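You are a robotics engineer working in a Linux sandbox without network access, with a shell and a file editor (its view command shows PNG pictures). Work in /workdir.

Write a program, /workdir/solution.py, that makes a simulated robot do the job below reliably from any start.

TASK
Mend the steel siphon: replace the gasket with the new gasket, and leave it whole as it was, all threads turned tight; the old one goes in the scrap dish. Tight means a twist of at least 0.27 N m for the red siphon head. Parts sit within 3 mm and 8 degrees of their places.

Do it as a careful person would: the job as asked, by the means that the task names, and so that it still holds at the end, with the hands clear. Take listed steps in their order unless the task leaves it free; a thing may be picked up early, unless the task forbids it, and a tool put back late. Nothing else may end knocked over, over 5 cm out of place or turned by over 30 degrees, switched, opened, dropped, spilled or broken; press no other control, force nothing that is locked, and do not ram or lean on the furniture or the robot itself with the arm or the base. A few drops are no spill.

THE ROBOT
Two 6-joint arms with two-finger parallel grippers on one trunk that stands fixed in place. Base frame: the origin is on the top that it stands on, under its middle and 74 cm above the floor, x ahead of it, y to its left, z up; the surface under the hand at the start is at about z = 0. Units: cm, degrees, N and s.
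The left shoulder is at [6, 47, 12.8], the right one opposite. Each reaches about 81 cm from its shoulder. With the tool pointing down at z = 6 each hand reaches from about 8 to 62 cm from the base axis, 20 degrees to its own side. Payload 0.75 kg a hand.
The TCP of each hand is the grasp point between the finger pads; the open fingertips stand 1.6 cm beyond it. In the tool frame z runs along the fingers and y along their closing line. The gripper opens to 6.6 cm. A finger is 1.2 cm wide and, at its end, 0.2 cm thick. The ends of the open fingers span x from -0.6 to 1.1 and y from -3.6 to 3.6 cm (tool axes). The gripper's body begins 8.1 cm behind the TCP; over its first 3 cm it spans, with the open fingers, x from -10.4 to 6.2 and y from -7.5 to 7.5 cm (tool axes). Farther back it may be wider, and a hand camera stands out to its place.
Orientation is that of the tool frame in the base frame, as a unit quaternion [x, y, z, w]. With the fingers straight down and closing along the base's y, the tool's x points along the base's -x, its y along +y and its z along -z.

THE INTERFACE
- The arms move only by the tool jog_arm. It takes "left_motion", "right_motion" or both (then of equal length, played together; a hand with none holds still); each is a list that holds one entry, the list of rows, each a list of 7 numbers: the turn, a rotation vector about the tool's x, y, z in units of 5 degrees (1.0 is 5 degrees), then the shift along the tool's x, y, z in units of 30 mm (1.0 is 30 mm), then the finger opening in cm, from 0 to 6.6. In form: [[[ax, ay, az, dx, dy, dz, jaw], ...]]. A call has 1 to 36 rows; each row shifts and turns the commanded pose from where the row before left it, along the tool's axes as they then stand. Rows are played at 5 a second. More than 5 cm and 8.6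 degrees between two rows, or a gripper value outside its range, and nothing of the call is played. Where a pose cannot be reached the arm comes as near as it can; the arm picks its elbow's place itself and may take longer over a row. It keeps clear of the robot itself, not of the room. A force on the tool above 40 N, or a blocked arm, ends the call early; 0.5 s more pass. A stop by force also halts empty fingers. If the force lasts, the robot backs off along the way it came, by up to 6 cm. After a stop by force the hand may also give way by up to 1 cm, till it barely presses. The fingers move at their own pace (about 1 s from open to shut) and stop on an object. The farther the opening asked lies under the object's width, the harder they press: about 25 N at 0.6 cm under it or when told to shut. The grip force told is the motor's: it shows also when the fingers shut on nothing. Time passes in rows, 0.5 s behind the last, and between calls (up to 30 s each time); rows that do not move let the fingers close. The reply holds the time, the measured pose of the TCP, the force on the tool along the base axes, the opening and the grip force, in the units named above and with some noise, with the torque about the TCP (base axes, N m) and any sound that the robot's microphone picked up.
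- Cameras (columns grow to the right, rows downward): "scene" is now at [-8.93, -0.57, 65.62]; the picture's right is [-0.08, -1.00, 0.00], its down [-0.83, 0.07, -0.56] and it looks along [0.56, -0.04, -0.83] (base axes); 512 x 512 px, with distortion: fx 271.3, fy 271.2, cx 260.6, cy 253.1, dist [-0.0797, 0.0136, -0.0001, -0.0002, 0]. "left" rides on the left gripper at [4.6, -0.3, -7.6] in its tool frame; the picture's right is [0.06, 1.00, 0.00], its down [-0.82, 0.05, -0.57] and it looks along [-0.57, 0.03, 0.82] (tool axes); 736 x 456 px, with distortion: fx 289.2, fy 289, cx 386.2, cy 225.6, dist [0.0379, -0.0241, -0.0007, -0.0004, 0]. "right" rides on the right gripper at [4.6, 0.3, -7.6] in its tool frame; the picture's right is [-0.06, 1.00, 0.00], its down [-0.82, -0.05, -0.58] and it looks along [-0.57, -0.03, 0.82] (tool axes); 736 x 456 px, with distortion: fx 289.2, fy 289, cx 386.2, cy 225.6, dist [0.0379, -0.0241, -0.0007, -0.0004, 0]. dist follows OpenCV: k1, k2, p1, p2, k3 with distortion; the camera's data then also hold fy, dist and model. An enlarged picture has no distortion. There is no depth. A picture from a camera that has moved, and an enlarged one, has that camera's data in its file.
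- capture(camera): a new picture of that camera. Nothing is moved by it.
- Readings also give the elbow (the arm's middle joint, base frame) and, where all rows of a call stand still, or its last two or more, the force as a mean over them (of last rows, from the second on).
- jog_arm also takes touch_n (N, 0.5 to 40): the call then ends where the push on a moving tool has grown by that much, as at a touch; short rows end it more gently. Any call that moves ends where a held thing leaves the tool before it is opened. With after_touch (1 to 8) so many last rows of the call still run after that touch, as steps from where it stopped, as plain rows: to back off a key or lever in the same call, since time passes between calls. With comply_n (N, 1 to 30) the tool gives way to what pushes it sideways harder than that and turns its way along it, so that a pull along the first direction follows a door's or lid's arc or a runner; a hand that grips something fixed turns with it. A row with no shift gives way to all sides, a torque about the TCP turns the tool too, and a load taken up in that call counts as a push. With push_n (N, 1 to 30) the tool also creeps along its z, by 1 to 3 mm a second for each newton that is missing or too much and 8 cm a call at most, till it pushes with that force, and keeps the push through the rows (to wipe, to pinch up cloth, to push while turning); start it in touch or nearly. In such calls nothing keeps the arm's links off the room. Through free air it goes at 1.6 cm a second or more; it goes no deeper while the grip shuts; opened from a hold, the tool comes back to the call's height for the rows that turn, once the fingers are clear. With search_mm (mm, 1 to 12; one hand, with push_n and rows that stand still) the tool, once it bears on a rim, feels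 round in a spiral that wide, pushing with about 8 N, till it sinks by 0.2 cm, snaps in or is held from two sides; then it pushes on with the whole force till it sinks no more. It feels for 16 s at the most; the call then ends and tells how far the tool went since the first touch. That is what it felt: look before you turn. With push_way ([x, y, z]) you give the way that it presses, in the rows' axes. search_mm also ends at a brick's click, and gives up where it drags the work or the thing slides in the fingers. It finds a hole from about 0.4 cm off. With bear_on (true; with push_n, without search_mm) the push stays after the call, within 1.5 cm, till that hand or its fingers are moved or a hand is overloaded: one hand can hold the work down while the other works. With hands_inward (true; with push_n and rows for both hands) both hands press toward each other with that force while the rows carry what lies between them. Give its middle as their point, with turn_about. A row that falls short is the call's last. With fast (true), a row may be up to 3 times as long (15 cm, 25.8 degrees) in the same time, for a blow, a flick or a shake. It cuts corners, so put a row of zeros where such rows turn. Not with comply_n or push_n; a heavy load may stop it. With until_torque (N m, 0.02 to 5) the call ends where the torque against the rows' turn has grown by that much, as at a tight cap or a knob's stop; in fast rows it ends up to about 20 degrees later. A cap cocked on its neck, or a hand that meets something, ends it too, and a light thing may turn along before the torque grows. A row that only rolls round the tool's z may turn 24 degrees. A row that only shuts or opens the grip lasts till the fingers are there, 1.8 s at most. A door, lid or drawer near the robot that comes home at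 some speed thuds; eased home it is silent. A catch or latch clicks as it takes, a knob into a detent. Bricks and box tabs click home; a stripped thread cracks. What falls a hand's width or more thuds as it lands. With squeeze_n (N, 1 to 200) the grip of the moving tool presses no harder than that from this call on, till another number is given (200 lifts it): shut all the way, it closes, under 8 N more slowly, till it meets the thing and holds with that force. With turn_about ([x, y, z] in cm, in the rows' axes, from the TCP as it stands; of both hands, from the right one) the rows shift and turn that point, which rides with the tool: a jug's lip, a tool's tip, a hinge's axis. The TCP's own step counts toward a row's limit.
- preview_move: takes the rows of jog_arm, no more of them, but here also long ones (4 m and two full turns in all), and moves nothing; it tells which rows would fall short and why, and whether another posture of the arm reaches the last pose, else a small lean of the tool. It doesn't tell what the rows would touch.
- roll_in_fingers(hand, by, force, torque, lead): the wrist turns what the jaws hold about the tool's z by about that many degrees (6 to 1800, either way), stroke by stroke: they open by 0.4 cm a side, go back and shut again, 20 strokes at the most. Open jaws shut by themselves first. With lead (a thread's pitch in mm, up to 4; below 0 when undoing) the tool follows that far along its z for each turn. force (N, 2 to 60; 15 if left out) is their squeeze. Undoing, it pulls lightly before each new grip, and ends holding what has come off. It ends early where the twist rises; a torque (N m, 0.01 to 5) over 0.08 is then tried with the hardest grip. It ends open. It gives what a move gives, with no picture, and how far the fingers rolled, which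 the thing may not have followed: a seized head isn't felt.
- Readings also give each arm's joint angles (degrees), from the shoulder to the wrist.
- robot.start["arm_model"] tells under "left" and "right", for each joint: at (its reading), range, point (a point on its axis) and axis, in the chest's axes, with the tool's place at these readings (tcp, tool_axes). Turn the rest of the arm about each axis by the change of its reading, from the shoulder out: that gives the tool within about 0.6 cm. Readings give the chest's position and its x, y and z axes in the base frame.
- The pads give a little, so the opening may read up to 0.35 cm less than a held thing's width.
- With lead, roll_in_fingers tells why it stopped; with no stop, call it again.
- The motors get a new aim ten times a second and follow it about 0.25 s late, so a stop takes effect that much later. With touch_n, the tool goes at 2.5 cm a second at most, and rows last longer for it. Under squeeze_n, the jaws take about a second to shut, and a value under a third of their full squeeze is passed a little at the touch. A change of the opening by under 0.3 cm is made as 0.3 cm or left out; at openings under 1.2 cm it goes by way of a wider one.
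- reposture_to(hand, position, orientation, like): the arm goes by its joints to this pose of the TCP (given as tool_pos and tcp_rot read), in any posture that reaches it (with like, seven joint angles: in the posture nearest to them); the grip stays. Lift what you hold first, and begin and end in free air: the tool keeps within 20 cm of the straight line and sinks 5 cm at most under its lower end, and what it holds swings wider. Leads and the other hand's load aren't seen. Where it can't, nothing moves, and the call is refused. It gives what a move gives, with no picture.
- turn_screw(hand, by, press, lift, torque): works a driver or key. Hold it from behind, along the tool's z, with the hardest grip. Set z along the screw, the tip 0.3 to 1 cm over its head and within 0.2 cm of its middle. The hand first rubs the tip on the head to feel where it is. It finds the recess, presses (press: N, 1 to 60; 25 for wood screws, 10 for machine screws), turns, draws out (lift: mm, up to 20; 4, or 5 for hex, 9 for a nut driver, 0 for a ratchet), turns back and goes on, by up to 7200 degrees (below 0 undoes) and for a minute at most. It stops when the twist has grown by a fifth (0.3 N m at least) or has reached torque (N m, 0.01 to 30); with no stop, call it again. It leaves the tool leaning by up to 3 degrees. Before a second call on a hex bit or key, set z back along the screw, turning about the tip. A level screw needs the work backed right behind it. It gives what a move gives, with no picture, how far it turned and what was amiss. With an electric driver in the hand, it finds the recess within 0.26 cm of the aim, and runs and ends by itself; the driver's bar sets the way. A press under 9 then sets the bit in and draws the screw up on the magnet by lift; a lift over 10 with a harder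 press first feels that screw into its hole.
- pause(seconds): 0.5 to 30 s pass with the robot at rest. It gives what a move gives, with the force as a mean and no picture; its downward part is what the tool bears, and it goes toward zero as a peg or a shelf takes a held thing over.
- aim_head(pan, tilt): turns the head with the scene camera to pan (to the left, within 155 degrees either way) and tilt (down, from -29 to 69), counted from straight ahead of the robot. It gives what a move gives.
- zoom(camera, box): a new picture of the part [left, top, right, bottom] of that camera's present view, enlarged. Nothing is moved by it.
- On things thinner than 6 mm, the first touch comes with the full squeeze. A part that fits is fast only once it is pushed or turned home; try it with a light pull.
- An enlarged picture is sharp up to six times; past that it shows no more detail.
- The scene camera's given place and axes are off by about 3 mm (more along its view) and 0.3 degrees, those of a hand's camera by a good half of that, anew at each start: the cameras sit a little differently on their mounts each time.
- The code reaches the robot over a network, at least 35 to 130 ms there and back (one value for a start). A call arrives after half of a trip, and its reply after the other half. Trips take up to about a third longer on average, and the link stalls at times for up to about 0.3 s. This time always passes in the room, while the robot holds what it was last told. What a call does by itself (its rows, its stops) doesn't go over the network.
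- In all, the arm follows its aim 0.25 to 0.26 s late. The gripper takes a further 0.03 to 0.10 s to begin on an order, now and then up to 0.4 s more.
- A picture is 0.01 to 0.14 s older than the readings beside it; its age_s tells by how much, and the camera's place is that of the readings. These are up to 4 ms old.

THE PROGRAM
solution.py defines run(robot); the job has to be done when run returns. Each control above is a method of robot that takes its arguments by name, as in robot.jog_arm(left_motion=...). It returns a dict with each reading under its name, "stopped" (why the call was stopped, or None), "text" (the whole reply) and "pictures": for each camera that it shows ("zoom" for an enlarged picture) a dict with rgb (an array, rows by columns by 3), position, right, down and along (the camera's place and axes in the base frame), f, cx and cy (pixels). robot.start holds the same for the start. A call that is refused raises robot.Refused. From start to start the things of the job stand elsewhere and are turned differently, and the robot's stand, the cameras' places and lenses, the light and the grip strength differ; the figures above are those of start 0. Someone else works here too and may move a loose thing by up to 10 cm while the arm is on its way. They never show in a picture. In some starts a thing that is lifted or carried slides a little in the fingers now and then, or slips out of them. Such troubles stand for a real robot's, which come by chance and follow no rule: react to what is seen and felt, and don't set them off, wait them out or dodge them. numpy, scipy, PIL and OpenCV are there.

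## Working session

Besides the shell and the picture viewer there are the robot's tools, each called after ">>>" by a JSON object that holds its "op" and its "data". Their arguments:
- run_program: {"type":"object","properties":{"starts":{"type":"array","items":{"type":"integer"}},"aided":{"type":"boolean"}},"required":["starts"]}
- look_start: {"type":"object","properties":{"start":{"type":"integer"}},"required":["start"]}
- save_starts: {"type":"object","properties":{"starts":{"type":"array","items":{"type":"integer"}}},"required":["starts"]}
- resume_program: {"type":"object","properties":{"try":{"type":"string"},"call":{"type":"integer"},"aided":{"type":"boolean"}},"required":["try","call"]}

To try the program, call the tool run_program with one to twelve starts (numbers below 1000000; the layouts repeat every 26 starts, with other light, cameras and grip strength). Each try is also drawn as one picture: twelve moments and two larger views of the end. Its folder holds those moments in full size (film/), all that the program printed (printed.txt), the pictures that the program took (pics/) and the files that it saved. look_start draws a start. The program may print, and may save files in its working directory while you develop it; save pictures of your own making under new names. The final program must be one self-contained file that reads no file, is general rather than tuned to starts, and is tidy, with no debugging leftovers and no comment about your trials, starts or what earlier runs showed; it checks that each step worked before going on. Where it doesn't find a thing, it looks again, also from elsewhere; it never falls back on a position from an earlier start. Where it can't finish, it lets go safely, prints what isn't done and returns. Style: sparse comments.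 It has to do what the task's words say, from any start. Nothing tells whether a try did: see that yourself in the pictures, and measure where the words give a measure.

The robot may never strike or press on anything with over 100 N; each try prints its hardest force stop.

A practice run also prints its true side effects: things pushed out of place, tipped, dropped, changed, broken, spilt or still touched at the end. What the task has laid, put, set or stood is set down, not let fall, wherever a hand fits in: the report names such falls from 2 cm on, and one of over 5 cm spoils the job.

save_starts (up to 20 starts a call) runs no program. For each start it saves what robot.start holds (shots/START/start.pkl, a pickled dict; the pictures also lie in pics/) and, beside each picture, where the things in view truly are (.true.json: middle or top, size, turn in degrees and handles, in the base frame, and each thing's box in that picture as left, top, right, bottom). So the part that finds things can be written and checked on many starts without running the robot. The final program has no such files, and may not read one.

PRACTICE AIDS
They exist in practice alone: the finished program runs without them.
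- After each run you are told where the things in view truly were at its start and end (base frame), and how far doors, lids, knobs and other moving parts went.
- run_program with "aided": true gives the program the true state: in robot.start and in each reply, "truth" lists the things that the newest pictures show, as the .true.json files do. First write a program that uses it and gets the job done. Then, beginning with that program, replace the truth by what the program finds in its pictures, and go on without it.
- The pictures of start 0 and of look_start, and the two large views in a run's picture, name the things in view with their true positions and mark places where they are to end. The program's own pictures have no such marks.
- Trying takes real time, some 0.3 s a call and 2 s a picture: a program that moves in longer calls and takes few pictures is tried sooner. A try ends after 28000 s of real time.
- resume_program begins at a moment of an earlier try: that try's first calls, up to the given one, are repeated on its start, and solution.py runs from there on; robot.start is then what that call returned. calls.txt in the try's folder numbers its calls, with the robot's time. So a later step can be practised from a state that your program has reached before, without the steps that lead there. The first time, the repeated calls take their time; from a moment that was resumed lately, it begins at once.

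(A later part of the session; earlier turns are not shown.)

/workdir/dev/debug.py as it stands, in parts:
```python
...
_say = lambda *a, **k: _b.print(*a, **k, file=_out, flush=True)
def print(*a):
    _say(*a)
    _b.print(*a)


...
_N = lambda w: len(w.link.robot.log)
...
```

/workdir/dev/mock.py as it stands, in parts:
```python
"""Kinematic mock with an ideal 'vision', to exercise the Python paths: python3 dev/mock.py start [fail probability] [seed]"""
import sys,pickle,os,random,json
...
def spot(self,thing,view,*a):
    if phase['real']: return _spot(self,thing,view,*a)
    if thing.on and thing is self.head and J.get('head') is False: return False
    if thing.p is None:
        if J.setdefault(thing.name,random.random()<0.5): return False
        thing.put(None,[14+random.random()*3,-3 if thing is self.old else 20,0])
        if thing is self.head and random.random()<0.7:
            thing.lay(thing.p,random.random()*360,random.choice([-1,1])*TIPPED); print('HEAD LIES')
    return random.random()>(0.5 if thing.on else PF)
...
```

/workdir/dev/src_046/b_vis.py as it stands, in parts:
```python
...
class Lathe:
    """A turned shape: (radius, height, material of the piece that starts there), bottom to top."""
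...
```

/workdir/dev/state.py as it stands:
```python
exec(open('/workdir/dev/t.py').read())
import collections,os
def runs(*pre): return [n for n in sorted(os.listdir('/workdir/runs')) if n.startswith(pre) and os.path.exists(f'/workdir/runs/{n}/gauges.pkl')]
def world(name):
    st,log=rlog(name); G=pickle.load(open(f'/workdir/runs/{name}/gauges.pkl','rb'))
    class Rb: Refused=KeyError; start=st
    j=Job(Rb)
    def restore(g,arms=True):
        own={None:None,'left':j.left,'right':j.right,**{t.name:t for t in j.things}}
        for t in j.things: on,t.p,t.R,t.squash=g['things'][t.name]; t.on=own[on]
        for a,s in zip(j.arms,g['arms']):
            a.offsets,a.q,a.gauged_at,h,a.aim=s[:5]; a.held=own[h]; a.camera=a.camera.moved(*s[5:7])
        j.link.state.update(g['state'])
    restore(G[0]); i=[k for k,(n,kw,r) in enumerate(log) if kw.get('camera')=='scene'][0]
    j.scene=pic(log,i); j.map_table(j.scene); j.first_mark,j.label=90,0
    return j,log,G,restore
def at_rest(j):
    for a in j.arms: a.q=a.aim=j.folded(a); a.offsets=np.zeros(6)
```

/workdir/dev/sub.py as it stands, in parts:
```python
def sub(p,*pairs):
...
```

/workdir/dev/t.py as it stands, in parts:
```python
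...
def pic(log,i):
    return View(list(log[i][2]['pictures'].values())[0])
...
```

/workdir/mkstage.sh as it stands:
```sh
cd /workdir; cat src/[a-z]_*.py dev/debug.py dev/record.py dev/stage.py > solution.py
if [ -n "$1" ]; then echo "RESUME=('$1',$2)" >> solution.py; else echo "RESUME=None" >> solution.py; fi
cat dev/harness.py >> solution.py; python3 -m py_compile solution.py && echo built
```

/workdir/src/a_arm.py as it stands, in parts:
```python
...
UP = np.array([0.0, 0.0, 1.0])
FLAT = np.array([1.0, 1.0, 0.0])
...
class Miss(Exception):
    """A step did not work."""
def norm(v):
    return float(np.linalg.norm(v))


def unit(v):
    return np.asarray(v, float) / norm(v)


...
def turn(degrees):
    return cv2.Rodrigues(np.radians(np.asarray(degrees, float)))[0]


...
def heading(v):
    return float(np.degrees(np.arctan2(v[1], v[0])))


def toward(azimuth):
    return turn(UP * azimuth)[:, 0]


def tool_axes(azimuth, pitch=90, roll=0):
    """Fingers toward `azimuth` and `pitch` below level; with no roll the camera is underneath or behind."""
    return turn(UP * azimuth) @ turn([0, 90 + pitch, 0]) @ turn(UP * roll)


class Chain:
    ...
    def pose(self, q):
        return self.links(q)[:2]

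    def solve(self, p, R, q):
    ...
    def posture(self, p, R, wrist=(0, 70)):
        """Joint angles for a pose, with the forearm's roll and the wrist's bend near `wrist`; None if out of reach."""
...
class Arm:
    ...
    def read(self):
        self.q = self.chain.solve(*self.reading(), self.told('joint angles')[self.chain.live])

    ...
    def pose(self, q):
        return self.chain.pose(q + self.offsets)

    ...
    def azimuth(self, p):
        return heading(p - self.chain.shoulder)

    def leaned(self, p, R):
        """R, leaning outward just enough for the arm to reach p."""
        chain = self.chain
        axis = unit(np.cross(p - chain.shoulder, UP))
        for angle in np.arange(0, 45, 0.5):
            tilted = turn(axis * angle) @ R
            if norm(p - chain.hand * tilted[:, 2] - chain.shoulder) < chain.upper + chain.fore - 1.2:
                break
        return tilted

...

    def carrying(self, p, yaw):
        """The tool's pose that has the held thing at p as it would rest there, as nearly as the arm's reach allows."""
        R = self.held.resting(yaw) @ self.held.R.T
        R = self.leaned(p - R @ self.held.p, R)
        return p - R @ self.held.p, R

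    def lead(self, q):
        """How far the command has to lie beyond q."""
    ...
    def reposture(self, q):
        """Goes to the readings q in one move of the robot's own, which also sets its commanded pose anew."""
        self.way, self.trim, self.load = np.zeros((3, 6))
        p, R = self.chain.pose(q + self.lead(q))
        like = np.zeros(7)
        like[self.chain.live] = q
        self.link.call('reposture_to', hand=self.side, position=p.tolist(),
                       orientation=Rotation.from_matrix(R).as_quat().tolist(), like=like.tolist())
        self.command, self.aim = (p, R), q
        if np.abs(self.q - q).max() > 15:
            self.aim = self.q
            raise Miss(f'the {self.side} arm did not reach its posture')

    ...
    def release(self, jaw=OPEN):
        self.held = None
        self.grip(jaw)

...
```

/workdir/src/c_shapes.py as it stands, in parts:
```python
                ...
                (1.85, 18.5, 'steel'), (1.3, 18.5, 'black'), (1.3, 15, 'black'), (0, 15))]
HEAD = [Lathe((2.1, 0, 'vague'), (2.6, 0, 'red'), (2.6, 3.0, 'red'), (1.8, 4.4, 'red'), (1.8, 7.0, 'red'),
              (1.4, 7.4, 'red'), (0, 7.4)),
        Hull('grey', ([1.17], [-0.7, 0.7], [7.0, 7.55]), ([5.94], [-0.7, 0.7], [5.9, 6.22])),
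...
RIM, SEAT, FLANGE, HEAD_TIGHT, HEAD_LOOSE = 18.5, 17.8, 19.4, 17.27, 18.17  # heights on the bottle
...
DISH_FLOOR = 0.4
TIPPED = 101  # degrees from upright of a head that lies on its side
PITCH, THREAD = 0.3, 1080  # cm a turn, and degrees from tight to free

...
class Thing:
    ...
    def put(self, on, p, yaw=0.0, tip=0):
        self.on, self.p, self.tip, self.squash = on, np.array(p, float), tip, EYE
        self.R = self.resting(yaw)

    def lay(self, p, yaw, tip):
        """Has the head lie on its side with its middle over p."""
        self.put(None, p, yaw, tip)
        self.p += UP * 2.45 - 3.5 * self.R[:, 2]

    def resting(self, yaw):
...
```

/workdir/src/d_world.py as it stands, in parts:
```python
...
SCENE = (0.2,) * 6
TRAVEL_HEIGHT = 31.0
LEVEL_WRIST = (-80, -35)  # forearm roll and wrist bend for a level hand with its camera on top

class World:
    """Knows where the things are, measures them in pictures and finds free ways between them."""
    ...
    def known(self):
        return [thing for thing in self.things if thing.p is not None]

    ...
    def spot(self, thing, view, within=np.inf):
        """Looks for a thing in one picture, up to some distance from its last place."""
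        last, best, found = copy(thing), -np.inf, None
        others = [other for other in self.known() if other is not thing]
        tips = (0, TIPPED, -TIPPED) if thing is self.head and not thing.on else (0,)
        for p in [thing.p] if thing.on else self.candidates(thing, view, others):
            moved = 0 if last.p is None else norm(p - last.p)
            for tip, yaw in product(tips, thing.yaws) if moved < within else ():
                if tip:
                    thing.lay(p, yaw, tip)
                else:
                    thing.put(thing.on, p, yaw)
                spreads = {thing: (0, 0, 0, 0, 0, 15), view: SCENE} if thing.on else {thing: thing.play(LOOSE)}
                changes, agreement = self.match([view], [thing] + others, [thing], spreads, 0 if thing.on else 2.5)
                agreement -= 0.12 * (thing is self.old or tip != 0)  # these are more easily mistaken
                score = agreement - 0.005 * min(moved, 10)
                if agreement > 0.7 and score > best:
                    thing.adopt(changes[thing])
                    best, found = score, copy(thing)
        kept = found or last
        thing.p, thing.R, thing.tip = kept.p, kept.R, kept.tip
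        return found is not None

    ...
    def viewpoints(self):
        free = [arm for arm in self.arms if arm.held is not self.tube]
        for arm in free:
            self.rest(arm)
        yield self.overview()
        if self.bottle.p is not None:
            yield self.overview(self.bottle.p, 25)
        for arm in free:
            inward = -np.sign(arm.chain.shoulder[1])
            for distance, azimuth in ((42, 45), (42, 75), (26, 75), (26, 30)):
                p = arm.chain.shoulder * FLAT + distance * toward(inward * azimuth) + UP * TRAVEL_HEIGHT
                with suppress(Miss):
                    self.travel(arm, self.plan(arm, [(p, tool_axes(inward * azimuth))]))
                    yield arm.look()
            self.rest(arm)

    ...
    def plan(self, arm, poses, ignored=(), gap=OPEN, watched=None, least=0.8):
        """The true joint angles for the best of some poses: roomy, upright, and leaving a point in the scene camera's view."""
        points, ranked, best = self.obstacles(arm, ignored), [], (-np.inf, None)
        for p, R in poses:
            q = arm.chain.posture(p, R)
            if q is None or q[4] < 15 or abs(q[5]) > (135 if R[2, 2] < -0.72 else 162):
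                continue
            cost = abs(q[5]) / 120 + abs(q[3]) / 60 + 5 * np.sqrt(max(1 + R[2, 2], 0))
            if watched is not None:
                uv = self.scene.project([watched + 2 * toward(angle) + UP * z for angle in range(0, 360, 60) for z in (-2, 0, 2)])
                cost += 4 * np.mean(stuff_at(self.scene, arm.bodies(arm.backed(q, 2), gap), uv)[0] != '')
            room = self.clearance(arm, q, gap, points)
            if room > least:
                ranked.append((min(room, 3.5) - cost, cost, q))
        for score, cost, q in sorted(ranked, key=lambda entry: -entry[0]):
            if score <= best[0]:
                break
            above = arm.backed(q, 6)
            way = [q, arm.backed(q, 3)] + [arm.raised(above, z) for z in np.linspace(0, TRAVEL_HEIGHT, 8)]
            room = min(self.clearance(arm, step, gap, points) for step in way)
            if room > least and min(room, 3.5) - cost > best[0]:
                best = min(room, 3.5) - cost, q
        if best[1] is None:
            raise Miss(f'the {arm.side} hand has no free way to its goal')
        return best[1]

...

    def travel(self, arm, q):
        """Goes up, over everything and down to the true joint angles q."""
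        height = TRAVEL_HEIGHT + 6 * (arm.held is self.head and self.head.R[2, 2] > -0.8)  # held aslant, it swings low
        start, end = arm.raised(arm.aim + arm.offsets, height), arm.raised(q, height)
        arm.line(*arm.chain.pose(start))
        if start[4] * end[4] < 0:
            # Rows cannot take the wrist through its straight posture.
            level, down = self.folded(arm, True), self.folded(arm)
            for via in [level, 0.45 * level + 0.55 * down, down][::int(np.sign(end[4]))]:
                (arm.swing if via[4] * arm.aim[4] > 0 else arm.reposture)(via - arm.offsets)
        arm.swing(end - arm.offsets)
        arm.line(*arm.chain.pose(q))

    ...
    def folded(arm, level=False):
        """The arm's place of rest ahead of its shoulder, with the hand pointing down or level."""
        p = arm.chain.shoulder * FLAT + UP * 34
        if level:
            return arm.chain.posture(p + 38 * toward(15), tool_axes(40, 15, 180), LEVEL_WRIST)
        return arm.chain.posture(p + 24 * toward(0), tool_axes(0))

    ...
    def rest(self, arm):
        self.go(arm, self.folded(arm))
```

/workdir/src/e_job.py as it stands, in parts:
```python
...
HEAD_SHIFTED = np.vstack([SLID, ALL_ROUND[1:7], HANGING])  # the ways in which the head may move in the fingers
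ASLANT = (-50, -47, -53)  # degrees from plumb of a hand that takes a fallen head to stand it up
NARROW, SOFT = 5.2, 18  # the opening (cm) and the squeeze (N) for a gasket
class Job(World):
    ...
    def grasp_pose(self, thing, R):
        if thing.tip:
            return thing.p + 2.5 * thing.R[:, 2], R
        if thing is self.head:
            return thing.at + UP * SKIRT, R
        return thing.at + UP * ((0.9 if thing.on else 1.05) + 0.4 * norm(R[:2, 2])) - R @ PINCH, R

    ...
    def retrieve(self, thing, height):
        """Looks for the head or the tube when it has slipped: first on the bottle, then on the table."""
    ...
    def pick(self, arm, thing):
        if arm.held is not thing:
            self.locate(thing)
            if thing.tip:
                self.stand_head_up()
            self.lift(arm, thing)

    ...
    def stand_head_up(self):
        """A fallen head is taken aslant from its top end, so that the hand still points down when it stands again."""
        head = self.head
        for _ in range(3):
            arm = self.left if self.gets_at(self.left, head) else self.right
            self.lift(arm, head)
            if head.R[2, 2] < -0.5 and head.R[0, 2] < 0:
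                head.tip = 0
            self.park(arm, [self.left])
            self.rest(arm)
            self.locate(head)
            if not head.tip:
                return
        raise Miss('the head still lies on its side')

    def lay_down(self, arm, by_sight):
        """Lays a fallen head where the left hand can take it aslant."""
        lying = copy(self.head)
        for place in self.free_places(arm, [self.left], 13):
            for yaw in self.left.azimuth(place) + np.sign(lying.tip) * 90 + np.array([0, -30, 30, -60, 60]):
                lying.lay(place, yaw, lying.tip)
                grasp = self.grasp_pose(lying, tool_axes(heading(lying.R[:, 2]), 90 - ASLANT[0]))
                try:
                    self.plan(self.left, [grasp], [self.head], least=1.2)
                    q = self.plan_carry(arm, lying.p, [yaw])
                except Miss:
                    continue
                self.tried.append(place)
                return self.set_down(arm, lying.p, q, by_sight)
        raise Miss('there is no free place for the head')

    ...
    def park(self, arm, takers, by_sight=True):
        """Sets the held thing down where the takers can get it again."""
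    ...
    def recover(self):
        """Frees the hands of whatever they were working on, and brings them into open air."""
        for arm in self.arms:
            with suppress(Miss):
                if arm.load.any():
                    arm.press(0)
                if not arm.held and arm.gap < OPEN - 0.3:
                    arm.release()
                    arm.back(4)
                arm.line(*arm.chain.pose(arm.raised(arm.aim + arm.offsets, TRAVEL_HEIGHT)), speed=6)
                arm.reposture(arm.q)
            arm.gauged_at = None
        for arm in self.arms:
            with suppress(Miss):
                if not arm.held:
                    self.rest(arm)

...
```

```bash
cd /workdir && export OMP_NUM_THREADS=1 && python3 - <<'E'
import sys; sys.path.insert(0,'dev')
from sub import sub
sub('src/a_arm.py',
(('    def leaned(self, p, R):','    def carrying('),'''    def leaned(self, p, R, least=0):
        """R, leaning outward just enough for the arm to reach p."""
        chain = self.chain
        axis = unit(np.cross(p - chain.shoulder, UP))
        for angle in np.arange(least, 45, 0.5):
            tilted = turn(axis * angle) @ R
            if norm(p - chain.hand * tilted[:, 2] - chain.shoulder) < chain.upper + chain.fore - 1.2:
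                break
        return tilted

    def shifted(self, q, shift):
        """The true joint angles that shift the tool from where q has it; it leans out before the wrist meets its end."""
        p, R = self.chain.pose(q)
        for lean in range(0, 45, 3):
            q = self.chain.solve(p + shift, self.leaned(p + shift, R, lean), q)
            if q[4] < self.chain.limits[4, 1] - 5:
                break
        return q

    def raised(self, q, height):
        return self.shifted(q, UP * max(height - self.chain.pose(q)[0][2], 0))

    def backed(self, q, distance):
        return self.shifted(q, -distance * self.chain.pose(q)[1][:, 2])

'''),
('''        self.way, self.trim, self.load = np.zeros((3, 6))
        p, R = self.chain.pose(q + self.lead(q))
''','''        self.way, self.trim, self.load = np.zeros((3, 6))
        q = np.clip(q, *(self.chain.limits + [5, -5]).T)
        p, R = self.chain.pose(q + self.lead(q))
'''))
sub('src/c_shapes.py',
("HEAD = [Lathe((2.1, 0, 'vague'), (2.6, 0, 'red'), (2.6, 3.0, 'red'), (1.8, 4.4, 'red'), (1.8, 7.0, 'red'),\n              (1.4, 7.4, 'red'), (0, 7.4)),",
 "HEAD = [Lathe((0, 0, 'vague'), (2.1, 0, 'red'), (2.6, 0, 'red'), (2.6, 3.0, 'red'), (1.8, 4.4, 'red'), (1.8, 7.0, 'red'),\n              (1.4, 7.4, 'red'), (0, 7.4)),"),
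("TIPPED = 101  # degrees from upright of a head that lies on its side\n","STANCES = (0, 101, -101, 180)  # degrees from upright at which the head can rest\n"),
('''        """Has the head lie on its side with its middle over p."""
        self.put(None, p, yaw, tip)
        self.p += UP * 2.45 - 3.5 * self.R[:, 2]
''','''        """Has the head rest on its side or its top, with its middle over p."""
        self.put(None, p, yaw, tip)
        self.p += UP * (4 if tip == 180 else 2.45) - 3.5 * self.R[:, 2]
'''))
sub('src/d_world.py',
("tips = (0, TIPPED, -TIPPED) if","tips = STANCES if"),
('''            way = [q, arm.backed(q, 3)] + [arm.raised(above, z) for z in np.linspace(0, TRAVEL_HEIGHT, 8)]
''','''            way = [q, arm.backed(q, 3)] + [arm.raised(above, z) for z in np.linspace(0, self.travel_height(arm), 8)]
            way += list(np.linspace(way[-1], self.folded(arm), 21)[1:5])
'''),
('''    def travel(self, arm, q):''','''    def travel_height(self, arm):
        return 31 + 6 * (arm.held is self.head and self.head.R[2, 2] > -0.8)  # held aslant, the head swings low

    def travel(self, arm, q):'''),
('''        height = TRAVEL_HEIGHT + 6 * (arm.held is self.head and self.head.R[2, 2] > -0.8)  # held aslant, it swings low
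''','''        height = self.travel_height(arm)
'''),
("TRAVEL_HEIGHT = 31.0\n",""),
("+ UP * TRAVEL_HEIGHT","+ UP * self.travel_height(arm)"))
sub('src/e_job.py',
("return thing.p + 2.5 * thing.R[:, 2], R","return thing.p + 2.15 * thing.R[:, 2] - 0.4 * R[:, 0], R"),
('''        if thing.tip:
            axis = heading(thing.R[:, 2])
''','''        if thing.tip == 180:
            choices = [(thing.yaw + np.array([-90, 90]), tilts, 0.8) for tilts in ((-40, 40), (-30, 30, -50, 50))]
        elif thing.tip:
            axis = heading(thing.R[:, 2])
'''),
('''            if head.R[2, 2] < -0.5 and head.R[0, 2] < 0:
                head.tip = 0
''','''            head.tip = min(STANCES[1:3], key=lambda tip: turn([tip, 0, 0])[2] @ head.R[2])
            if head.R[2, 2] < -0.5 and head.R[0, 2] < 0:
                head.tip = 0
'''),
("        for _ in range(3):\n            arm = self.left if","        for _ in range(4):\n            arm = self.left if"),
("raise Miss('the head still lies on its side')","raise Miss('the head does not stand upright')"),
('''arm.raised(arm.aim + arm.offsets, TRAVEL_HEIGHT)), speed=6)
                arm.reposture(arm.q)
''','''arm.raised(arm.aim + arm.offsets, self.travel_height(arm))), speed=6)
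            with suppress(Miss):
                arm.reposture(arm.q)
'''))
sub('dev/mock.py',("random.choice([-1,1])*TIPPED); print('HEAD LIES')","random.choice(STANCES[1:])); print('HEAD LIES',thing.tip)"))
E
cat dev/fallen_mc.py; grep -n "TRAVEL_HEIGHT\|TIPPED" src/*.py dev/*.py | grep -v "dev/final\|dev/e[0-9]\|dev/base" | cut -c1-120
```

```text
exec(open('/workdir/dev/state.py').read())
from multiprocessing import Pool
names=runs('043')
def one(name):
    j,log,G,restore=world(name); rng=np.random.default_rng(int(name.split('start')[1])); out=[]
    g=[g for g in G if g['things']['head'][0]=='left' and g['things']['new gasket'][0]=='bottle'][0]
    ev=[]; lows=[]; grabs=[]
    def grasp(arm,thing,ignored=()):
        q=j.plan_grasp(arm,thing); arm.q=arm.aim=q; arm.hold(thing); arm.q=arm.aim=arm.backed(q,6); ev.append(arm.side[0]+str(round(np.degrees(np.arccos(-thing.R[2,2])))))
    def set_down(arm,place,q2,s):
        a,b=arm.raised(arm.aim,37),arm.raised(arm.backed(q2,6),37); low=99
        for s in np.linspace(0,1,15):
            arm.q=a+s*(b-a); low=min(low,surface(j.head.bodies())[:,2].min())
        lows.append(round(low)); ev.append('lay' if j.head.tip else 'stand'); grabs.append(q2.round())
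        j.head.put(None,place,j.yaw_at(arm,q2),j.head.tip); arm.held=None; at_rest(j)
    j.grasp,j.set_down=grasp,set_down; j.look_round=lambda: None; j.locate=j.rest=lambda t: None
    for a in j.arms: a.back=lambda *k: None
    for k in range(int(sys.argv[1])):
        restore(g); at_rest(j); j.left.held=j.right.held=None; j.tried=[]; ev.clear(); lows.clear(); grabs.clear()
        while True:
            p=j.bottle.p+[rng.uniform(-28,12),rng.uniform(-15,28),0]
            j.head.lay(p,rng.uniform(0,360),rng.choice([-TIPPED,TIPPED]))
            pts=j.obstacles(j.left,[j.head]); pts=pts[pts[:,2]<7]
            if KDTree(pts).query(surface(j.head.bodies()))[0].min()>1.0 and norm(p-j.bottle.p)>8 and norm(p)>8: break
        t=time.process_time()
        try:
            j.stand_head_up(); res='ok'
            j.left.q=j.left.aim=j.plan_grasp(j.left,j.head); j.left.hold(j.head)
            try: j.plan_carry(j.left,j.bottle.p+UP*HEAD_LOOSE,[90],ignored=(j.bottle,j.tube,j.new))
            except Miss: res='ok wrongway'
        except Miss as m: res=str(m)[:30]
        out.append((res,(p-j.bottle.p)[:2].round(),' '.join(ev),list(lows),grabs[-1:] ,round(time.process_time()-t)))
    return out
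with Pool(4) as p: R=sum(p.map(one,names),[])
print(collections.Counter(r[0] for r in R)); print(collections.Counter(len(r[2].split()) for r in R if r[0][:2]=='ok'))
for r in R[:8]: print(*r)
print([(r[0][:12],r[1].astype(int).tolist(),r[2]) for r in R if r[0][:2]!='ok'][:20])
print('lows',sorted(sum([r[3] for r in R],[]))[:30],'time',max(r[5] for r in R))
dev/fallen_mc.py:22:            j.head.lay(p,rng.uniform(0,360),rng.choice([-TIPPED,TIPPED]))
```

```bash
cd /workdir && export OMP_NUM_THREADS=1 && md5sum solution.py && grep -n "def shifted" src/a_arm.py && sed -i 's/rng.choice(\[-TIPPED,TIPPED\])/rng.choice(STANCES[1:])/; s/        t=time.process_time()/        t=time.process_time(); ev.append(str(j.head.tip))/' dev/fallen_mc.py && timeout 550 python3 dev/fallen_mc.py 6 2>&1 | cut -c1-400
```

```text
1971ab2d2ee352cad27ce95ef49815c7  solution.py
206:    def shifted(self, q, shift):
Counter({'there is no free place for the': 40, 'ok': 27, 'the right hand cannot get at t': 3, 'ok wrongway': 2})
Counter({3: 29})
ok [-22.  10.] 101 l54 stand [33] [array([117.,  25., 115., -37.,  84., 152.])] 1
there is no free place for the [-14.  19.] 101 l101 [] [] 1
there is no free place for the [-4. 16.] 101 l101 [] [] 1
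there is no free place for the [-22.  11.] 101 l101 [] [] 1
there is no free place for the [-7.  6.] 180 l150 [] [] 1
there is no free place for the [11. -2.] 180 l150 [] [] 1
there is no free place for the [12. -8.] 101 l111 [] [] 1
the right hand cannot get at t [9. 8.] 180 [] [] 0
[('there is no ', [-14, 19], '101 l101'), ('there is no ', [-4, 16], '101 l101'), ('there is no ', [-22, 11], '101 l101'), ('there is no ', [-7, 6], '180 l150'), ('there is no ', [11, -2], '180 l150'), ('there is no ', [12, -8], '101 l111'), ('the right ha', [9, 8], '180'), ('there is no ', [-23, 13], '101 l101'), ('there is no ', [-17, 5], '180 l140'), ('there is no ', [-18, 14], '-101 l101'), ('
lows [27, 27, 28, 28, 28, 28, 29, 29, 30, 30, 32, 32, 32, 32, 32, 32, 32, 32, 33, 33, 33, 33, 33, 33, 33, 34, 34, 34, 34] time 2
```

```bash
cd /workdir && export OMP_NUM_THREADS=1 && cat > /tmp/d.py <<'E'
exec(open('/workdir/dev/state.py').read())
name=runs('043')[0]
j,log,G,restore=world(name)
g=[g for g in G if g['things']['head'][0]=='left' and g['things']['new gasket'][0]=='bottle'][0]
restore(g); at_rest(j); j.left.held=None; print(j.bottle.p)
for place in ([5,18,0],[10,14,0],[18,22,0],[12,5,0],[25,35,0]):
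    place=np.array(place,float); row=[]
    for d in range(-150,181,30):
        j.head.lay(place,j.left.azimuth(place)+90+d,101)
        gp=j.grasp_pose(j.head,tool_axes(heading(j.head.R[:,2]),90-ASLANT[0]))
        q=j.left.chain.posture(*gp)
        try: j.plan(j.left,[gp],[j.head],least=1.2); ok='OK'
        except Miss: ok='--'
        row.append(f'{d}:{ok}'+('' if q is None else str(q[3:].round().astype(int).tolist()).replace(' ','')))
    print(place,' '.join(row))
E
python3 /tmp/d.py
```

```text
[20.97  9.58  0.  ]
[ 5. 18.  0.] -150:--[-105,39,-30] -120:--[-68,56,-36] -90:--[-47,71,-34] -60:--[-30,85,-26] -30:--[-15,95,-15] 0:--[0,98,0] 30:--[15,95,15] 60:--[30,85,26] 90:--[47,71,34] 120:--[68,56,36] 150:--[105,39,30] 180:--
[10. 14.  0.] -150:--[-106,37,-34] -120:--[-69,55,-41] -90:--[-48,73,-38] -60:--[-32,88,-30] -30:--[-16,100,-17] 0:--[0,104,0] 30:--[16,100,17] 60:--[32,88,30] 90:--[48,73,38] 120:--[69,55,41] 150:--[106,37,34] 180:--
[18. 22.  0.] -150:--[-104,40,-29] -120:--[-68,56,-35] -90:--[-46,71,-32] -60:--[-30,84,-25] -30:--[-15,93,-14] 0:--[0,97,0] 30:--[15,93,14] 60:--[30,84,25] 90:--[46,71,32] 120:--[68,56,35] 150:--[104,40,29] 180:--
[12.  5.  0.] -150:--[-101,32,-46] -120:--[-67,55,-53] -90:--[-48,77,-48] -60:--[-34,98,-39] -30:--[-19,115,-23] 0:-- 30:--[19,115,23] 60:--[34,98,39] 90:--[48,77,48] 120:--[67,55,52] 150:--[101,32,46] 180:--
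[25. 35.  0.] -150:--[-96,44,-27] -120:--[-64,58,-29] -90:--[-44,70,-27] -60:--[-28,80,-21] -30:--[-14,88,-12] 0:--[0,91,0] 30:--[14,88,11] 60:--[28,80,21] 90:--[44,70,27] 120:--[64,58,29] 150:--[96,44,27] 180:--
```

```bash
cd /workdir && export OMP_NUM_THREADS=1 && python3 - <<'E'
import sys; sys.path.insert(0,'dev')
from sub import sub
sub('src/e_job.py',
("return thing.p + 2.15 * thing.R[:, 2] - 0.4 * R[:, 0], R","return thing.p + (2.15 - 0.4 * R[:, 0] @ thing.R[:, 2]) * thing.R[:, 2], R"),
("ASLANT = (-50, -47, -53)","ASLANT = (-47, -50, -44)"),
("np.array([0, -30, 30, -60, 60]):\n                lying","np.array([60, 30, 90, 0, -30, -60, -90]):\n                lying"))
E
python3 /tmp/d.py | cut -c1-330; timeout 500 python3 dev/fallen_mc.py 6 2>&1 | cut -c1-600
```

```text
[20.97  9.58  0.  ]
[ 5. 18.  0.] -150:OK[-100,36,-38] -120:OK[-66,53,-40] -90:OK[-45,69,-36] -60:OK[-29,83,-27] -30:--[-15,93,-15] 0:--[0,96,0] 30:--[15,93,15] 60:--[29,83,27] 90:--[45,69,36] 120:--[66,53,40] 150:OK[99,36,38] 180:--
[10. 14.  0.] -150:OK[-100,33,-42] -120:OK[-66,53,-45] -90:--[-46,71,-40] -60:--[-30,86,-31] -30:--[-16,98,-17] 0:--[0,102,0] 30:--[16,98,17] 60:--[30,86,31] 90:--[46,71,40] 120:--[66,53,45] 150:--[100,33,41] 180:--
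[18. 22.  0.] -150:OK[-99,36,-37] -120:OK[-65,54,-39] -90:--[-45,69,-35] -60:--[-29,82,-26] -30:--[-15,91,-14] 0:--[0,94,0] 30:--[15,91,14] 60:--[29,82,26] 90:--[45,69,35] 120:--[65,54,39] 150:--[99,36,37] 180:--
[12.  5.  0.] -150:--[-93,30,-55] -120:--[-64,53,-57] -90:--[-46,76,-50] -60:--[-32,96,-39] -30:--[-18,112,-23] 0:--[0,118,0] 30:--[18,112,23] 60:--[32,96,39] 90:--[46,76,50] 120:--[64,53,57] 150:--[93,30,55] 180:--
[25. 35.  0.] -150:--[-91,40,-36] -120:--[-62,56,-34] -90:--[-42,68,-30] -60:--[-27,79,-22] -30:--[-14,86,-12] 0:--[0,89,0] 30:--[14,86,12] 60:--[27,79,22] 90:--[42,68,29] 120:--[62,56,34] 150:--[91,40,36] 180:--
Counter({'ok': 67, 'the right hand cannot get at t': 3, 'ok wrongway': 2})
Counter({5: 39, 3: 30})
ok [-22.  10.] 101 l57 stand [33] [array([118.,  27., 114., -38.,  86., 153.])] 1
ok [-14.  19.] 101 l101 lay l57 stand [34, 33] [array([108.,  22., 125., -35.,  83., 158.])] 2
ok [-4. 16.] 101 l101 lay l57 stand [34, 33] [array([108.,  22., 125., -35.,  83., 158.])] 2
ok [-22.  11.] 101 l101 lay l57 stand [34, 33] [array([108.,  22., 125., -35.,  83., 158.])] 2
ok [-7.  6.] 180 l150 lay l57 stand [29, 33] [array([112.,  24., 120., -31.,  87., 159.])] 3
ok [11. -2.] 180 l150 lay l57 stand [32, 33] [array([108.,  22., 125., -35.,  83., 158.])] 2
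ok [12. -8.] 101 l111 lay l57 stand [32, 33] [array([110.,  22., 124., -33.,  84., 159.])] 1
the right hand cannot get at t [9. 8.] 180 [] [] 0
[('the right ha', [9, 8], '180'), ('the right ha', [9, 7], '180'), ('the right ha', [11, 7], '180')]
lows [27, 27, 28, 28, 28, 28, 28, 28, 28, 29, 29, 29, 29, 29, 29, 29, 29, 29, 30, 30, 30, 30, 30, 30, 30, 30, 30, 30, 30, 30] time 3
```

```bash
cd /workdir && export OMP_NUM_THREADS=1 && sed -i 's/np.array(\[60, 30, 90, 0, -30, -60, -90\])/np.arange(-90, 91, 30)/' src/e_job.py && cat > dev/stage.py <<'E'


# practice only: the head is let go over the table several times, to try standing it up again
_set_down, _steps2 = Job.set_down, Job.steps
_rng = {}


def _drop(self):
    arm = self.left
    rng = _rng.setdefault(0, np.random.default_rng(int(abs(self.bottle.p[0] * 100))))
    others = np.array([t.p for t in self.known() if t.on is None] + [np.zeros(3), arm.chain.shoulder * FLAT])
    for n in range(300):
        place = np.array([rng.uniform(4, 26), rng.uniform(0, 30), rng.uniform(9, 22)])
        if np.linalg.norm((others - place) * FLAT, axis=1).min() < 14 - n / 60 or norm((place - arm.chain.shoulder) * FLAT) < 28:
            continue
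        p, R = arm.carrying(place, rng.uniform(0, 360))
        with suppress(Miss):
            q = self.plan(arm, [(p, turn(toward(rng.uniform(0, 360)) * rng.uniform(10, 35)) @ R)], least=2)
            break
    self.travel(arm, q)
    arm.release()
    _say(_N(self), 'DROP at', arm.at)
    self.head.on = self.head.p = None


def _sd(self, arm, place, q, by_sight=True):
    if arm.held is not self.head or hasattr(self, 'staged'):
        return _set_down(self, arm, place, q, by_sight)
    self.staged = True
    _drop(self)
    raise Miss('staged drop')


def _cycle(self):
    self.retrieve(self.head, HEAD_LOOSE)
    for holder in self.arms:
        if holder.held:
            self.park(holder, [self.left])
            self.rest(holder)
    tip = self.head.tip
    self.pick(self.left, self.head)
    print('picked up, from', tip)
    _drop(self)
    self.recover()


Job.set_down = _sd
Job.steps = lambda self: _steps2(self)[:2] + [('cycle', lambda: _cycle(self))] * 3 + [_steps2(self)[6]]
_spot0 = World.spot


def _sp(self, thing, view, *a):
    r = _spot0(self, thing, view, *a)
    if thing is self.head and not thing.on:
        _say(_N(self), 'spot head', r, thing.p, 'tip', thing.tip, 'yaw', None if thing.p is None else round(thing.yaw))
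    return r


World.spot = _sp
E
./mkstage.sh; for k in 2 3 7 8; do python3 dev/mock.py $k 0 $k 2>&1 | tail -12 | cut -c1-160 > /tmp/m$k.txt & done; wait; tail -n 12 /tmp/m[2378].txt
cat > /tmp/e.py <<'E'
exec(open('/workdir/dev/state.py').read())
for name in ('048_start7','048_start3','048_start5'):
    j,log,G,restore=world(name); restore(G[-1]); at_rest(j); j.left.held=None
    j.tube.put(j.bottle,UP*FLANGE); j.old.put(j.bottle,UP*SEAT)
    ks=[k for k,(n,kw,r) in enumerate(log) if n=='capture' and kw['camera']=='scene']
    j.head.on=j.head.p=None; t=time.process_time()
    print(name,ks[-1],j.spot(j.head,pic(log,ks[-1])),j.head.p,j.head.tip,round(time.process_time()-t,1))
E
python3 /tmp/e.py
```

```text
built
==> /tmp/m2.txt <==
While taking the head off: staged drop.
While taking the head off: the fingers shut to 3.5 cm, not on the head.
While taking the head off: the fingers shut to 3.5 cm, not on the head.
While taking the head off: the fingers shut to 3.5 cm, not on the head.
While taking the head off: the fingers shut to 3.5 cm, not on the head.
While taking the head off: the fingers shut to 3.5 cm, not on the head.
Not done: taking the head off, cycle, cycle, cycle, putting the head on.
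clock 373 jogs 195 [None, None]

==> /tmp/m3.txt <==
While taking the head off: staged drop.
HEAD LIES -101
picked up, from -101
HEAD LIES 101
picked up, from 101
HEAD LIES 180
picked up, from 180
HEAD LIES -101
The gasket is replaced, the head is tight and the old gasket is in the dish.
clock 769 jogs 368 [None, None]

==> /tmp/m7.txt <==
picked up, from 101
HEAD LIES -101
picked up, from -101
HEAD LIES -101
While cycle: the fingers shut to 3.2 cm, not on the head.
While cycle: the fingers shut to 3.2 cm, not on the head.
While cycle: the fingers shut to 3.2 cm, not on the head.
While cycle: the fingers shut to 3.2 cm, not on the head.
While cycle: the fingers shut to 3.2 cm, not on the head.
While cycle: the fingers shut to 3.2 cm, not on the head.
Not done: cycle, putting the head on.
clock 745 jogs 328 [None, None]

==> /tmp/m8.txt <==
While taking the head off: staged drop.
While taking the head off: the head was not found.
While taking the head off: the head was not found.
While taking the head off: the fingers shut to 3.5 cm, not on the head.
While taking the head off: the fingers shut to 3.5 cm, not on the head.
While taking the head off: the fingers shut to 3.5 cm, not on the head.
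Not done: taking the head off, cycle, cycle, cycle, putting the head on.
clock 409 jogs 226 [None, None]
048_start7 413 True [ 6.39 29.68  7.48] 180 14.0
048_start3 370 True [ 5.03 13.22  7.5 ] 180 12.3
048_start5 203 False None 0 0.0
```

>>> {"op": "run_program", "data": {"starts": [9,10,11,12,13,14,16,17,18,20]}}

```text
start 9: the program ran to its end; ended at 1266 s after 721 calls; force stops 0; side effects: soda head was dropped, not set down; picture: runs/049_start9/film.png
truly, at the start (base frame, cm): new gasket middle [14.3, 20.9, 0.8], turned 16.0 degrees; red siphon head middle [30.6, 9.5, 21.1], turned -90.0 degrees; scrap dish top [11.9, -12.7, 0.4], turned -76.0 degrees; steel siphon bottle middle [30.6, 10.0, 9.3], turned -90.0 degrees; tube stand middle [35.6, 30.0, 3.8], turned -90.0 degrees
truly, at the end (base frame, cm): new gasket middle [14.2, 21.0, 0.8], turned 21.0 degrees; white dip tube middle [30.7, 10.5, 12.8], turned -84.0 degrees; brass valve middle [30.7, 10.5, 21.9], turned -84.0 degrees; valve spring middle [30.7, 10.6, 22.7], turned -84.0 degrees; red siphon head middle [25.9, 4.3, 3.8], turned 4.0 degrees; gasket middle [30.7, 10.5, 18.6], turned -84.0 degrees; scrap dish top [11.9, -12.7, 0.4], turned -76.0 degrees; leaflet middle [54.7, 48.6, 13.3], turned -83.0 degrees; tube stand middle [35.6, 30.0, 3.8], turned -90.0 degrees
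While taking the head off: staged drop.
picked up, from -101
picked up, from -101
While cycle: the head has been moved.
picked up, from 0
While putting the head on: the head has been moved.
While putting the head on: the head has been moved.
While putting the head on: the head has been moved.
While putting the head on: the left hand cannot get at the head.
While putting the head on: the left hand cannot get at the head.
While putting the head on: the left hand cannot get at the head.
Not done: putting the head on.

start 10: the program ran to its end; ended at 1257 s after 626 calls; force stops 0; side effects: none; picture: runs/049_start10/film.png
truly, at the start (base frame, cm): new gasket middle [10.0, 25.7, 0.8], turned 48.0 degrees; red siphon head middle [30.6, 9.5, 21.1], turned -90.0 degrees; scrap dish top [23.2, -5.6, 0.4], turned -74.0 degrees; steel siphon bottle middle [30.6, 10.0, 9.3], turned -90.0 degrees; tube stand middle [35.6, 30.0, 3.8], turned -90.0 degrees
truly, at the end (base frame, cm): new gasket middle [10.0, 25.7, 0.8], turned 48.0 degrees; white dip tube middle [30.5, 9.8, 12.8], turned -87.0 degrees; brass valve middle [30.5, 9.8, 21.9], turned -88.0 degrees; valve spring middle [30.6, 9.7, 22.7], turned -88.0 degrees; red siphon head middle [14.1, -9.1, 2.3], turned -123.0 degrees; gasket middle [30.5, 9.8, 18.6], turned -87.0 degrees; scrap dish top [24.2, -6.4, 0.4], turned -69.0 degrees; leaflet middle [55.4, 46.6, 13.3], turned -96.0 degrees; tube stand middle [35.6, 30.0, 3.8], turned -90.0 degrees
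While taking the head off: staged drop.
picked up, from 0
While cycle: the head did not show as expected.
While cycle: the head did not show as expected.
picked up, from -101
While cycle: the head did not show as expected.
picked up, from -101
While putting the head on: the right hand cannot get at the head.
While putting the head on: the head did not show as expected.
While putting the head on: the right hand cannot get at the head.
While putting the head on: the right hand cannot get at the head.
While putting the head on: the right hand cannot get at the head.
While putting the head on: the right hand cannot get at the head.
Not done: putting the head on.

start 11: the program ran to its end; ended at 1565 s after 853 calls; force stops 0; side effects: none; picture: runs/049_start11/film.png
truly, at the start (base frame, cm): new gasket middle [14.1, 22.3, 0.8], turned 47.0 degrees; red siphon head middle [30.6, 9.5, 21.1], turned -90.0 degrees; scrap dish top [26.3, -6.2, 0.4], turned -109.0 degrees; tube stand middle [35.6, 30.0, 3.8], turned -90.0 degrees; steel siphon bottle middle [30.6, 10.0, 9.3], turned -90.0 degrees; leaflet middle [54.6, 51.5, 13.3], turned -91.0 degrees
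truly, at the end (base frame, cm): new gasket middle [14.1, 22.3, 0.8], turned 47.0 degrees; white dip tube middle [30.6, 10.3, 12.8], turned -87.0 degrees; red siphon head middle [30.2, 10.1, 21.9], turned -158.0 degrees; gasket middle [30.6, 10.2, 18.6], turned -88.0 degrees; scrap dish top [26.4, -6.2, 0.4], turned -109.0 degrees; steel siphon bottle middle [30.6, 10.2, 9.3], turned -88.0 degrees; scrap dish middle [26.4, -6.2, 1.3], turned -109.0 degrees; tube stand middle [39.0, 32.1, 3.8], turned -99.0 degrees
While taking the head off: staged drop.
picked up, from -101
While cycle: the head has been moved.
picked up, from 0
picked up, from 0
While putting the head on: the head and the dip tube did not show as expected.
While putting the head on: the head and the dip tube did not show as expected.
While putting the head on: the head and the dip tube did not show as expected.
While putting the head on: the head and the dip tube did not show as expected.
The gasket is replaced, the head is tight and the old gasket is in the dish.

start 12: the program ran to its end; ended at 1613 s after 837 calls; force stops 0; side effects: none; picture: runs/049_start12/film.png
truly, at the start (base frame, cm): new gasket middle [18.8, 15.5, 0.8], turned -143.0 degrees; red siphon head middle [20.6, 4.5, 21.1], turned -90.0 degrees; scrap dish top [7.0, -21.4, 0.4], turned -102.0 degrees; tube stand middle [25.6, 25.0, 3.8], turned -90.0 degrees; steel siphon bottle middle [20.6, 5.0, 9.3], turned -90.0 degrees; leaflet middle [43.2, 38.6, 13.3], turned -85.0 degrees
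truly, at the end (base frame, cm): new gasket middle [18.8, 15.5, 0.8], turned -143.0 degrees; white dip tube middle [20.6, 5.0, 12.8], turned -90.0 degrees; brass valve middle [20.6, 5.0, 21.9], turned -90.0 degrees; valve spring middle [20.6, 4.9, 22.7], turned -90.0 degrees; red siphon head middle [11.9, -6.3, 3.8], turned -121.0 degrees; gasket middle [20.6, 5.0, 18.6], turned -90.0 degrees; scrap dish top [7.0, -21.4, 0.4], turned -102.0 degrees; leaflet middle [43.2, 38.6, 13.3], turned -85.0 degrees; tube stand middle [25.6, 25.0, 3.8], turned -90.0 degrees
While taking the head off: staged drop.
picked up, from -101
picked up, from 0
While cycle: the head did not show as expected.
picked up, from -101
While putting the head on: the head and the dip tube did not show as expected.
While putting the head on: the head and the dip tube did not show as expected.
While putting the head on: the head and the dip tube did not show as expected.
While putting the head on: the head and the dip tube did not show as expected.
While putting the head on: the head and the dip tube did not show as expected.
While putting the head on: the head and the dip tube did not show as expected.
Not done: putting the head on.

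start 13: the program ran to its end; ended at 812 s after 413 calls; force stops 0; side effects: soda head was dropped, not set down; picture: runs/049_start13/film.png
truly, at the start (base frame, cm): new gasket middle [20.0, 22.1, 0.8], turned 65.0 degrees; red siphon head middle [30.6, 9.5, 21.1], turned -90.0 degrees; scrap dish top [18.8, -10.5, 0.4], turned -99.0 degrees; steel siphon bottle middle [30.6, 10.0, 9.3], turned -90.0 degrees; tube stand middle [35.6, 30.0, 3.8], turned -90.0 degrees; leaflet middle [57.7, 38.5, 13.3], turned -83.0 degrees
truly, at the end (base frame, cm): new gasket middle [20.0, 22.1, 0.8], turned 65.0 degrees; white dip tube middle [30.6, 10.2, 12.8], turned -88.0 degrees; brass valve middle [30.6, 10.2, 21.9], turned -88.0 degrees; valve spring middle [30.6, 10.2, 22.7], turned -88.0 degrees; red siphon head middle [30.1, 19.5, 2.3], turned -135.0 degrees; gasket middle [30.6, 10.2, 18.6], turned -88.0 degrees; scrap dish top [18.8, -10.5, 0.4], turned -99.0 degrees; tube stand middle [35.6, 30.0, 3.8], turned -90.0 degrees; leaflet middle [57.7, 38.5, 13.3], turned -83.0 degrees
While taking the head off: staged drop.
While cycle: the head did not show as expected.
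picked up, from 0
picked up, from 101
While cycle: the right hand cannot get at the head.
While cycle: the right hand cannot get at the head.
While cycle: the right hand cannot get at the head.
While cycle: the right hand cannot get at the head.
While cycle: the right hand cannot get at the head.
While cycle: the right hand cannot get at the head.
Not done: cycle, putting the head on.

start 14: the program ran to its end; ended at 378 s after 220 calls; force stops 0; side effects: none; picture: runs/049_start14/film.png
truly, at the start (base frame, cm): new gasket middle [14.8, 25.0, 0.8], turned 5.0 degrees; red siphon head middle [20.6, 4.5, 21.1], turned -90.0 degrees; scrap dish top [17.2, -14.3, 0.4], turned -78.0 degrees; leaflet middle [44.4, 33.8, 13.3], turned -96.0 degrees; tube stand middle [25.6, 25.0, 3.8], turned -90.0 degrees; steel siphon bottle middle [20.6, 5.0, 9.3], turned -90.0 degrees
truly, at the end (base frame, cm): new gasket middle [14.8, 25.0, 0.8], turned 5.0 degrees; white dip tube middle [20.6, 4.9, 12.8], turned -89.0 degrees; brass valve middle [20.6, 4.8, 21.9], turned -89.0 degrees; valve spring middle [20.6, 4.8, 22.7], turned -89.0 degrees; red siphon head middle [19.3, 13.9, 2.4], turned -123.0 degrees; gasket middle [20.6, 4.9, 18.6], turned -89.0 degrees; scrap dish top [17.2, -14.3, 0.4], turned -78.0 degrees; leaflet middle [44.4, 33.8, 13.3], turned -96.0 degrees; tube stand middle [25.6, 25.0, 3.8], turned -90.0 degrees
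While taking the head off: staged drop.
While cycle: the right hand cannot get at the head.
While cycle: the right hand cannot get at the head.
While cycle: the right hand cannot get at the head.
While cycle: the right hand cannot get at the head.
While cycle: the right hand cannot get at the head.
While cycle: the right hand cannot get at the head.
Not done: cycle, cycle, cycle, putting the head on.

start 16: the program ran to its end; ended at 595 s after 302 calls; force stops 0; side effects: none; picture: runs/049_start16/film.png
truly, at the start (base frame, cm): new gasket middle [10.7, 16.9, 0.8], turned 90.0 degrees; red siphon head middle [25.6, 9.5, 21.1], turned -90.0 degrees; scrap dish top [14.5, -14.6, 0.4], turned -123.0 degrees; steel siphon bottle middle [25.6, 10.0, 9.3], turned -90.0 degrees; tube stand middle [30.6, 30.0, 3.8], turned -90.0 degrees; leaflet middle [51.7, 40.2, 13.3], turned -90.0 degrees
truly, at the end (base frame, cm): new gasket middle [10.7, 16.9, 0.8], turned 90.0 degrees; white dip tube middle [25.9, 10.5, 12.8], turned -84.0 degrees; brass valve middle [25.9, 10.4, 21.9], turned -84.0 degrees; valve spring middle [25.9, 10.4, 22.7], turned -84.0 degrees; red siphon head middle [-5.9, 21.0, 2.3], turned 168.0 degrees; gasket middle [25.9, 10.5, 18.6], turned -84.0 degrees; scrap dish top [14.5, -14.6, 0.4], turned -123.0 degrees; leaflet middle [51.7, 40.2, 13.3], turned -90.0 degrees; tube stand middle [30.6, 30.0, 3.8], turned -90.0 degrees
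While taking the head off: staged drop.
While cycle: the left arm stopped: it could not reach its aim.
While cycle: the left arm stopped: it could not reach its aim.
While cycle: the left arm stopped: it could not reach its aim.
While cycle: the left arm stopped: it could not reach its aim.
While cycle: the left arm stopped: it could not reach its aim.
While cycle: the left arm stopped: it could not reach its aim.
Not done: cycle, cycle, cycle, putting the head on.

start 17: the program ran to its end; ended at 1037 s after 556 calls; force stops 0; side effects: soda head was dropped, not set down; picture: runs/049_start17/film.png
truly, at the start (base frame, cm): new gasket middle [16.7, 20.1, 0.8], turned 47.0 degrees; red siphon head middle [20.6, 9.5, 21.1], turned -90.0 degrees; scrap dish top [21.8, -13.0, 0.4], turned -67.0 degrees; leaflet middle [44.0, 34.6, 13.3], turned -94.0 degrees; tube stand middle [25.6, 30.0, 3.8], turned -90.0 degrees; steel siphon bottle middle [20.6, 10.0, 9.3], turned -90.0 degrees
truly, at the end (base frame, cm): new gasket middle [16.7, 20.1, 0.8], turned 47.0 degrees; white dip tube middle [20.5, 9.8, 12.8], turned -88.0 degrees; red siphon head middle [20.0, 9.7, 21.9], turned -169.0 degrees; gasket middle [20.5, 9.8, 18.6], turned -88.0 degrees; scrap dish top [21.8, -13.0, 0.4], turned -67.0 degrees; steel siphon bottle middle [20.5, 9.8, 9.3], turned -88.0 degrees; scrap dish middle [21.8, -13.0, 1.3], turned -67.0 degrees; tube stand middle [25.6, 30.0, 3.8], turned -90.0 degrees; leaflet middle [44.0, 34.6, 13.3], turned -94.0 degrees
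While taking the head off: staged drop.
picked up, from 0
picked up, from 0
picked up, from -101
While putting the head on: the head did not show as expected.
The gasket is replaced, the head is tight and the old gasket is in the dish.

start 18: the program ran to its end; ended at 385 s after 230 calls; force stops 0; side effects: none; picture: runs/049_start18/film.png
truly, at the start (base frame, cm): new gasket middle [7.5, 27.5, 0.8], turned 150.0 degrees; red siphon head middle [20.6, -0.5, 21.1], turned -90.0 degrees; scrap dish top [23.1, -21.0, 0.4], turned -54.0 degrees; steel siphon bottle middle [20.6, 0.0, 9.3], turned -90.0 degrees; tube stand middle [25.6, 20.0, 3.8], turned -90.0 degrees; leaflet middle [41.8, 30.2, 13.3], turned -89.0 degrees; scrap dish middle [23.1, -21.0, 1.3], turned -54.0 degrees
truly, at the end (base frame, cm): new gasket middle [7.5, 27.5, 0.8], turned 150.0 degrees; white dip tube middle [20.7, 0.1, 12.8], turned -88.0 degrees; brass valve middle [20.7, 0.1, 21.9], turned -88.0 degrees; valve spring middle [20.7, 0.0, 22.7], turned -88.0 degrees; red siphon head middle [25.2, 9.7, 2.3], turned 158.0 degrees; gasket middle [20.7, 0.1, 18.6], turned -88.0 degrees; scrap dish top [23.1, -21.0, 0.4], turned -54.0 degrees; leaflet middle [41.8, 30.2, 13.3], turned -89.0 degrees; tube stand middle [26.9, 21.2, 3.8], turned -88.0 degrees; scrap dish middle [23.1, -21.0, 1.3], turned -54.0 degrees
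While taking the head off: staged drop.
While cycle: the right hand cannot get at the head.
While cycle: the right hand cannot get at the head.
While cycle: the right hand cannot get at the head.
While cycle: the right hand cannot get at the head.
While cycle: the right hand cannot get at the head.
While cycle: the right hand cannot get at the head.
Not done: cycle, cycle, cycle, putting the head on.

start 20: the program ran to its end; ended at 828 s after 398 calls; force stops 0; side effects: soda head is still touched; picture: runs/049_start20/film.png
truly, at the start (base frame, cm): new gasket middle [6.9, 22.4, 0.8], turned 87.0 degrees; red siphon head middle [20.6, 9.5, 21.1], turned -90.0 degrees; scrap dish top [21.2, -6.5, 0.4], turned -103.0 degrees; leaflet middle [45.3, 37.8, 13.3], turned -101.0 degrees; tube stand middle [25.6, 30.0, 3.8], turned -90.0 degrees; steel siphon bottle middle [20.6, 10.0, 9.3], turned -90.0 degrees
truly, at the end (base frame, cm): new gasket middle [7.0, 23.0, 0.8], turned 100.0 degrees; white dip tube middle [20.6, 10.0, 12.8], turned -89.0 degrees; brass valve middle [20.6, 10.0, 21.9], turned -89.0 degrees; valve spring middle [20.6, 10.1, 22.7], turned -89.0 degrees; red siphon head middle [3.1, 9.3, 4.2], turned -115.0 degrees; gasket middle [20.6, 10.0, 18.6], turned -89.0 degrees; scrap dish top [21.2, -6.5, 0.4], turned -103.0 degrees; leaflet middle [45.3, 37.8, 13.3], turned -101.0 degrees; tube stand middle [25.6, 30.0, 3.8], turned -90.0 degrees
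While taking the head off: staged drop.
While cycle: the head has been moved.
picked up, from 0
While cycle: the head did not show as expected.
While cycle: the head did not show as expected.
While cycle: the head did not show as expected.
While cycle: the head did not show as expected.
While cycle: the head did not show as expected.
While cycle: the head did not show as expected.
Not done: cycle, cycle, putting the head on.
```

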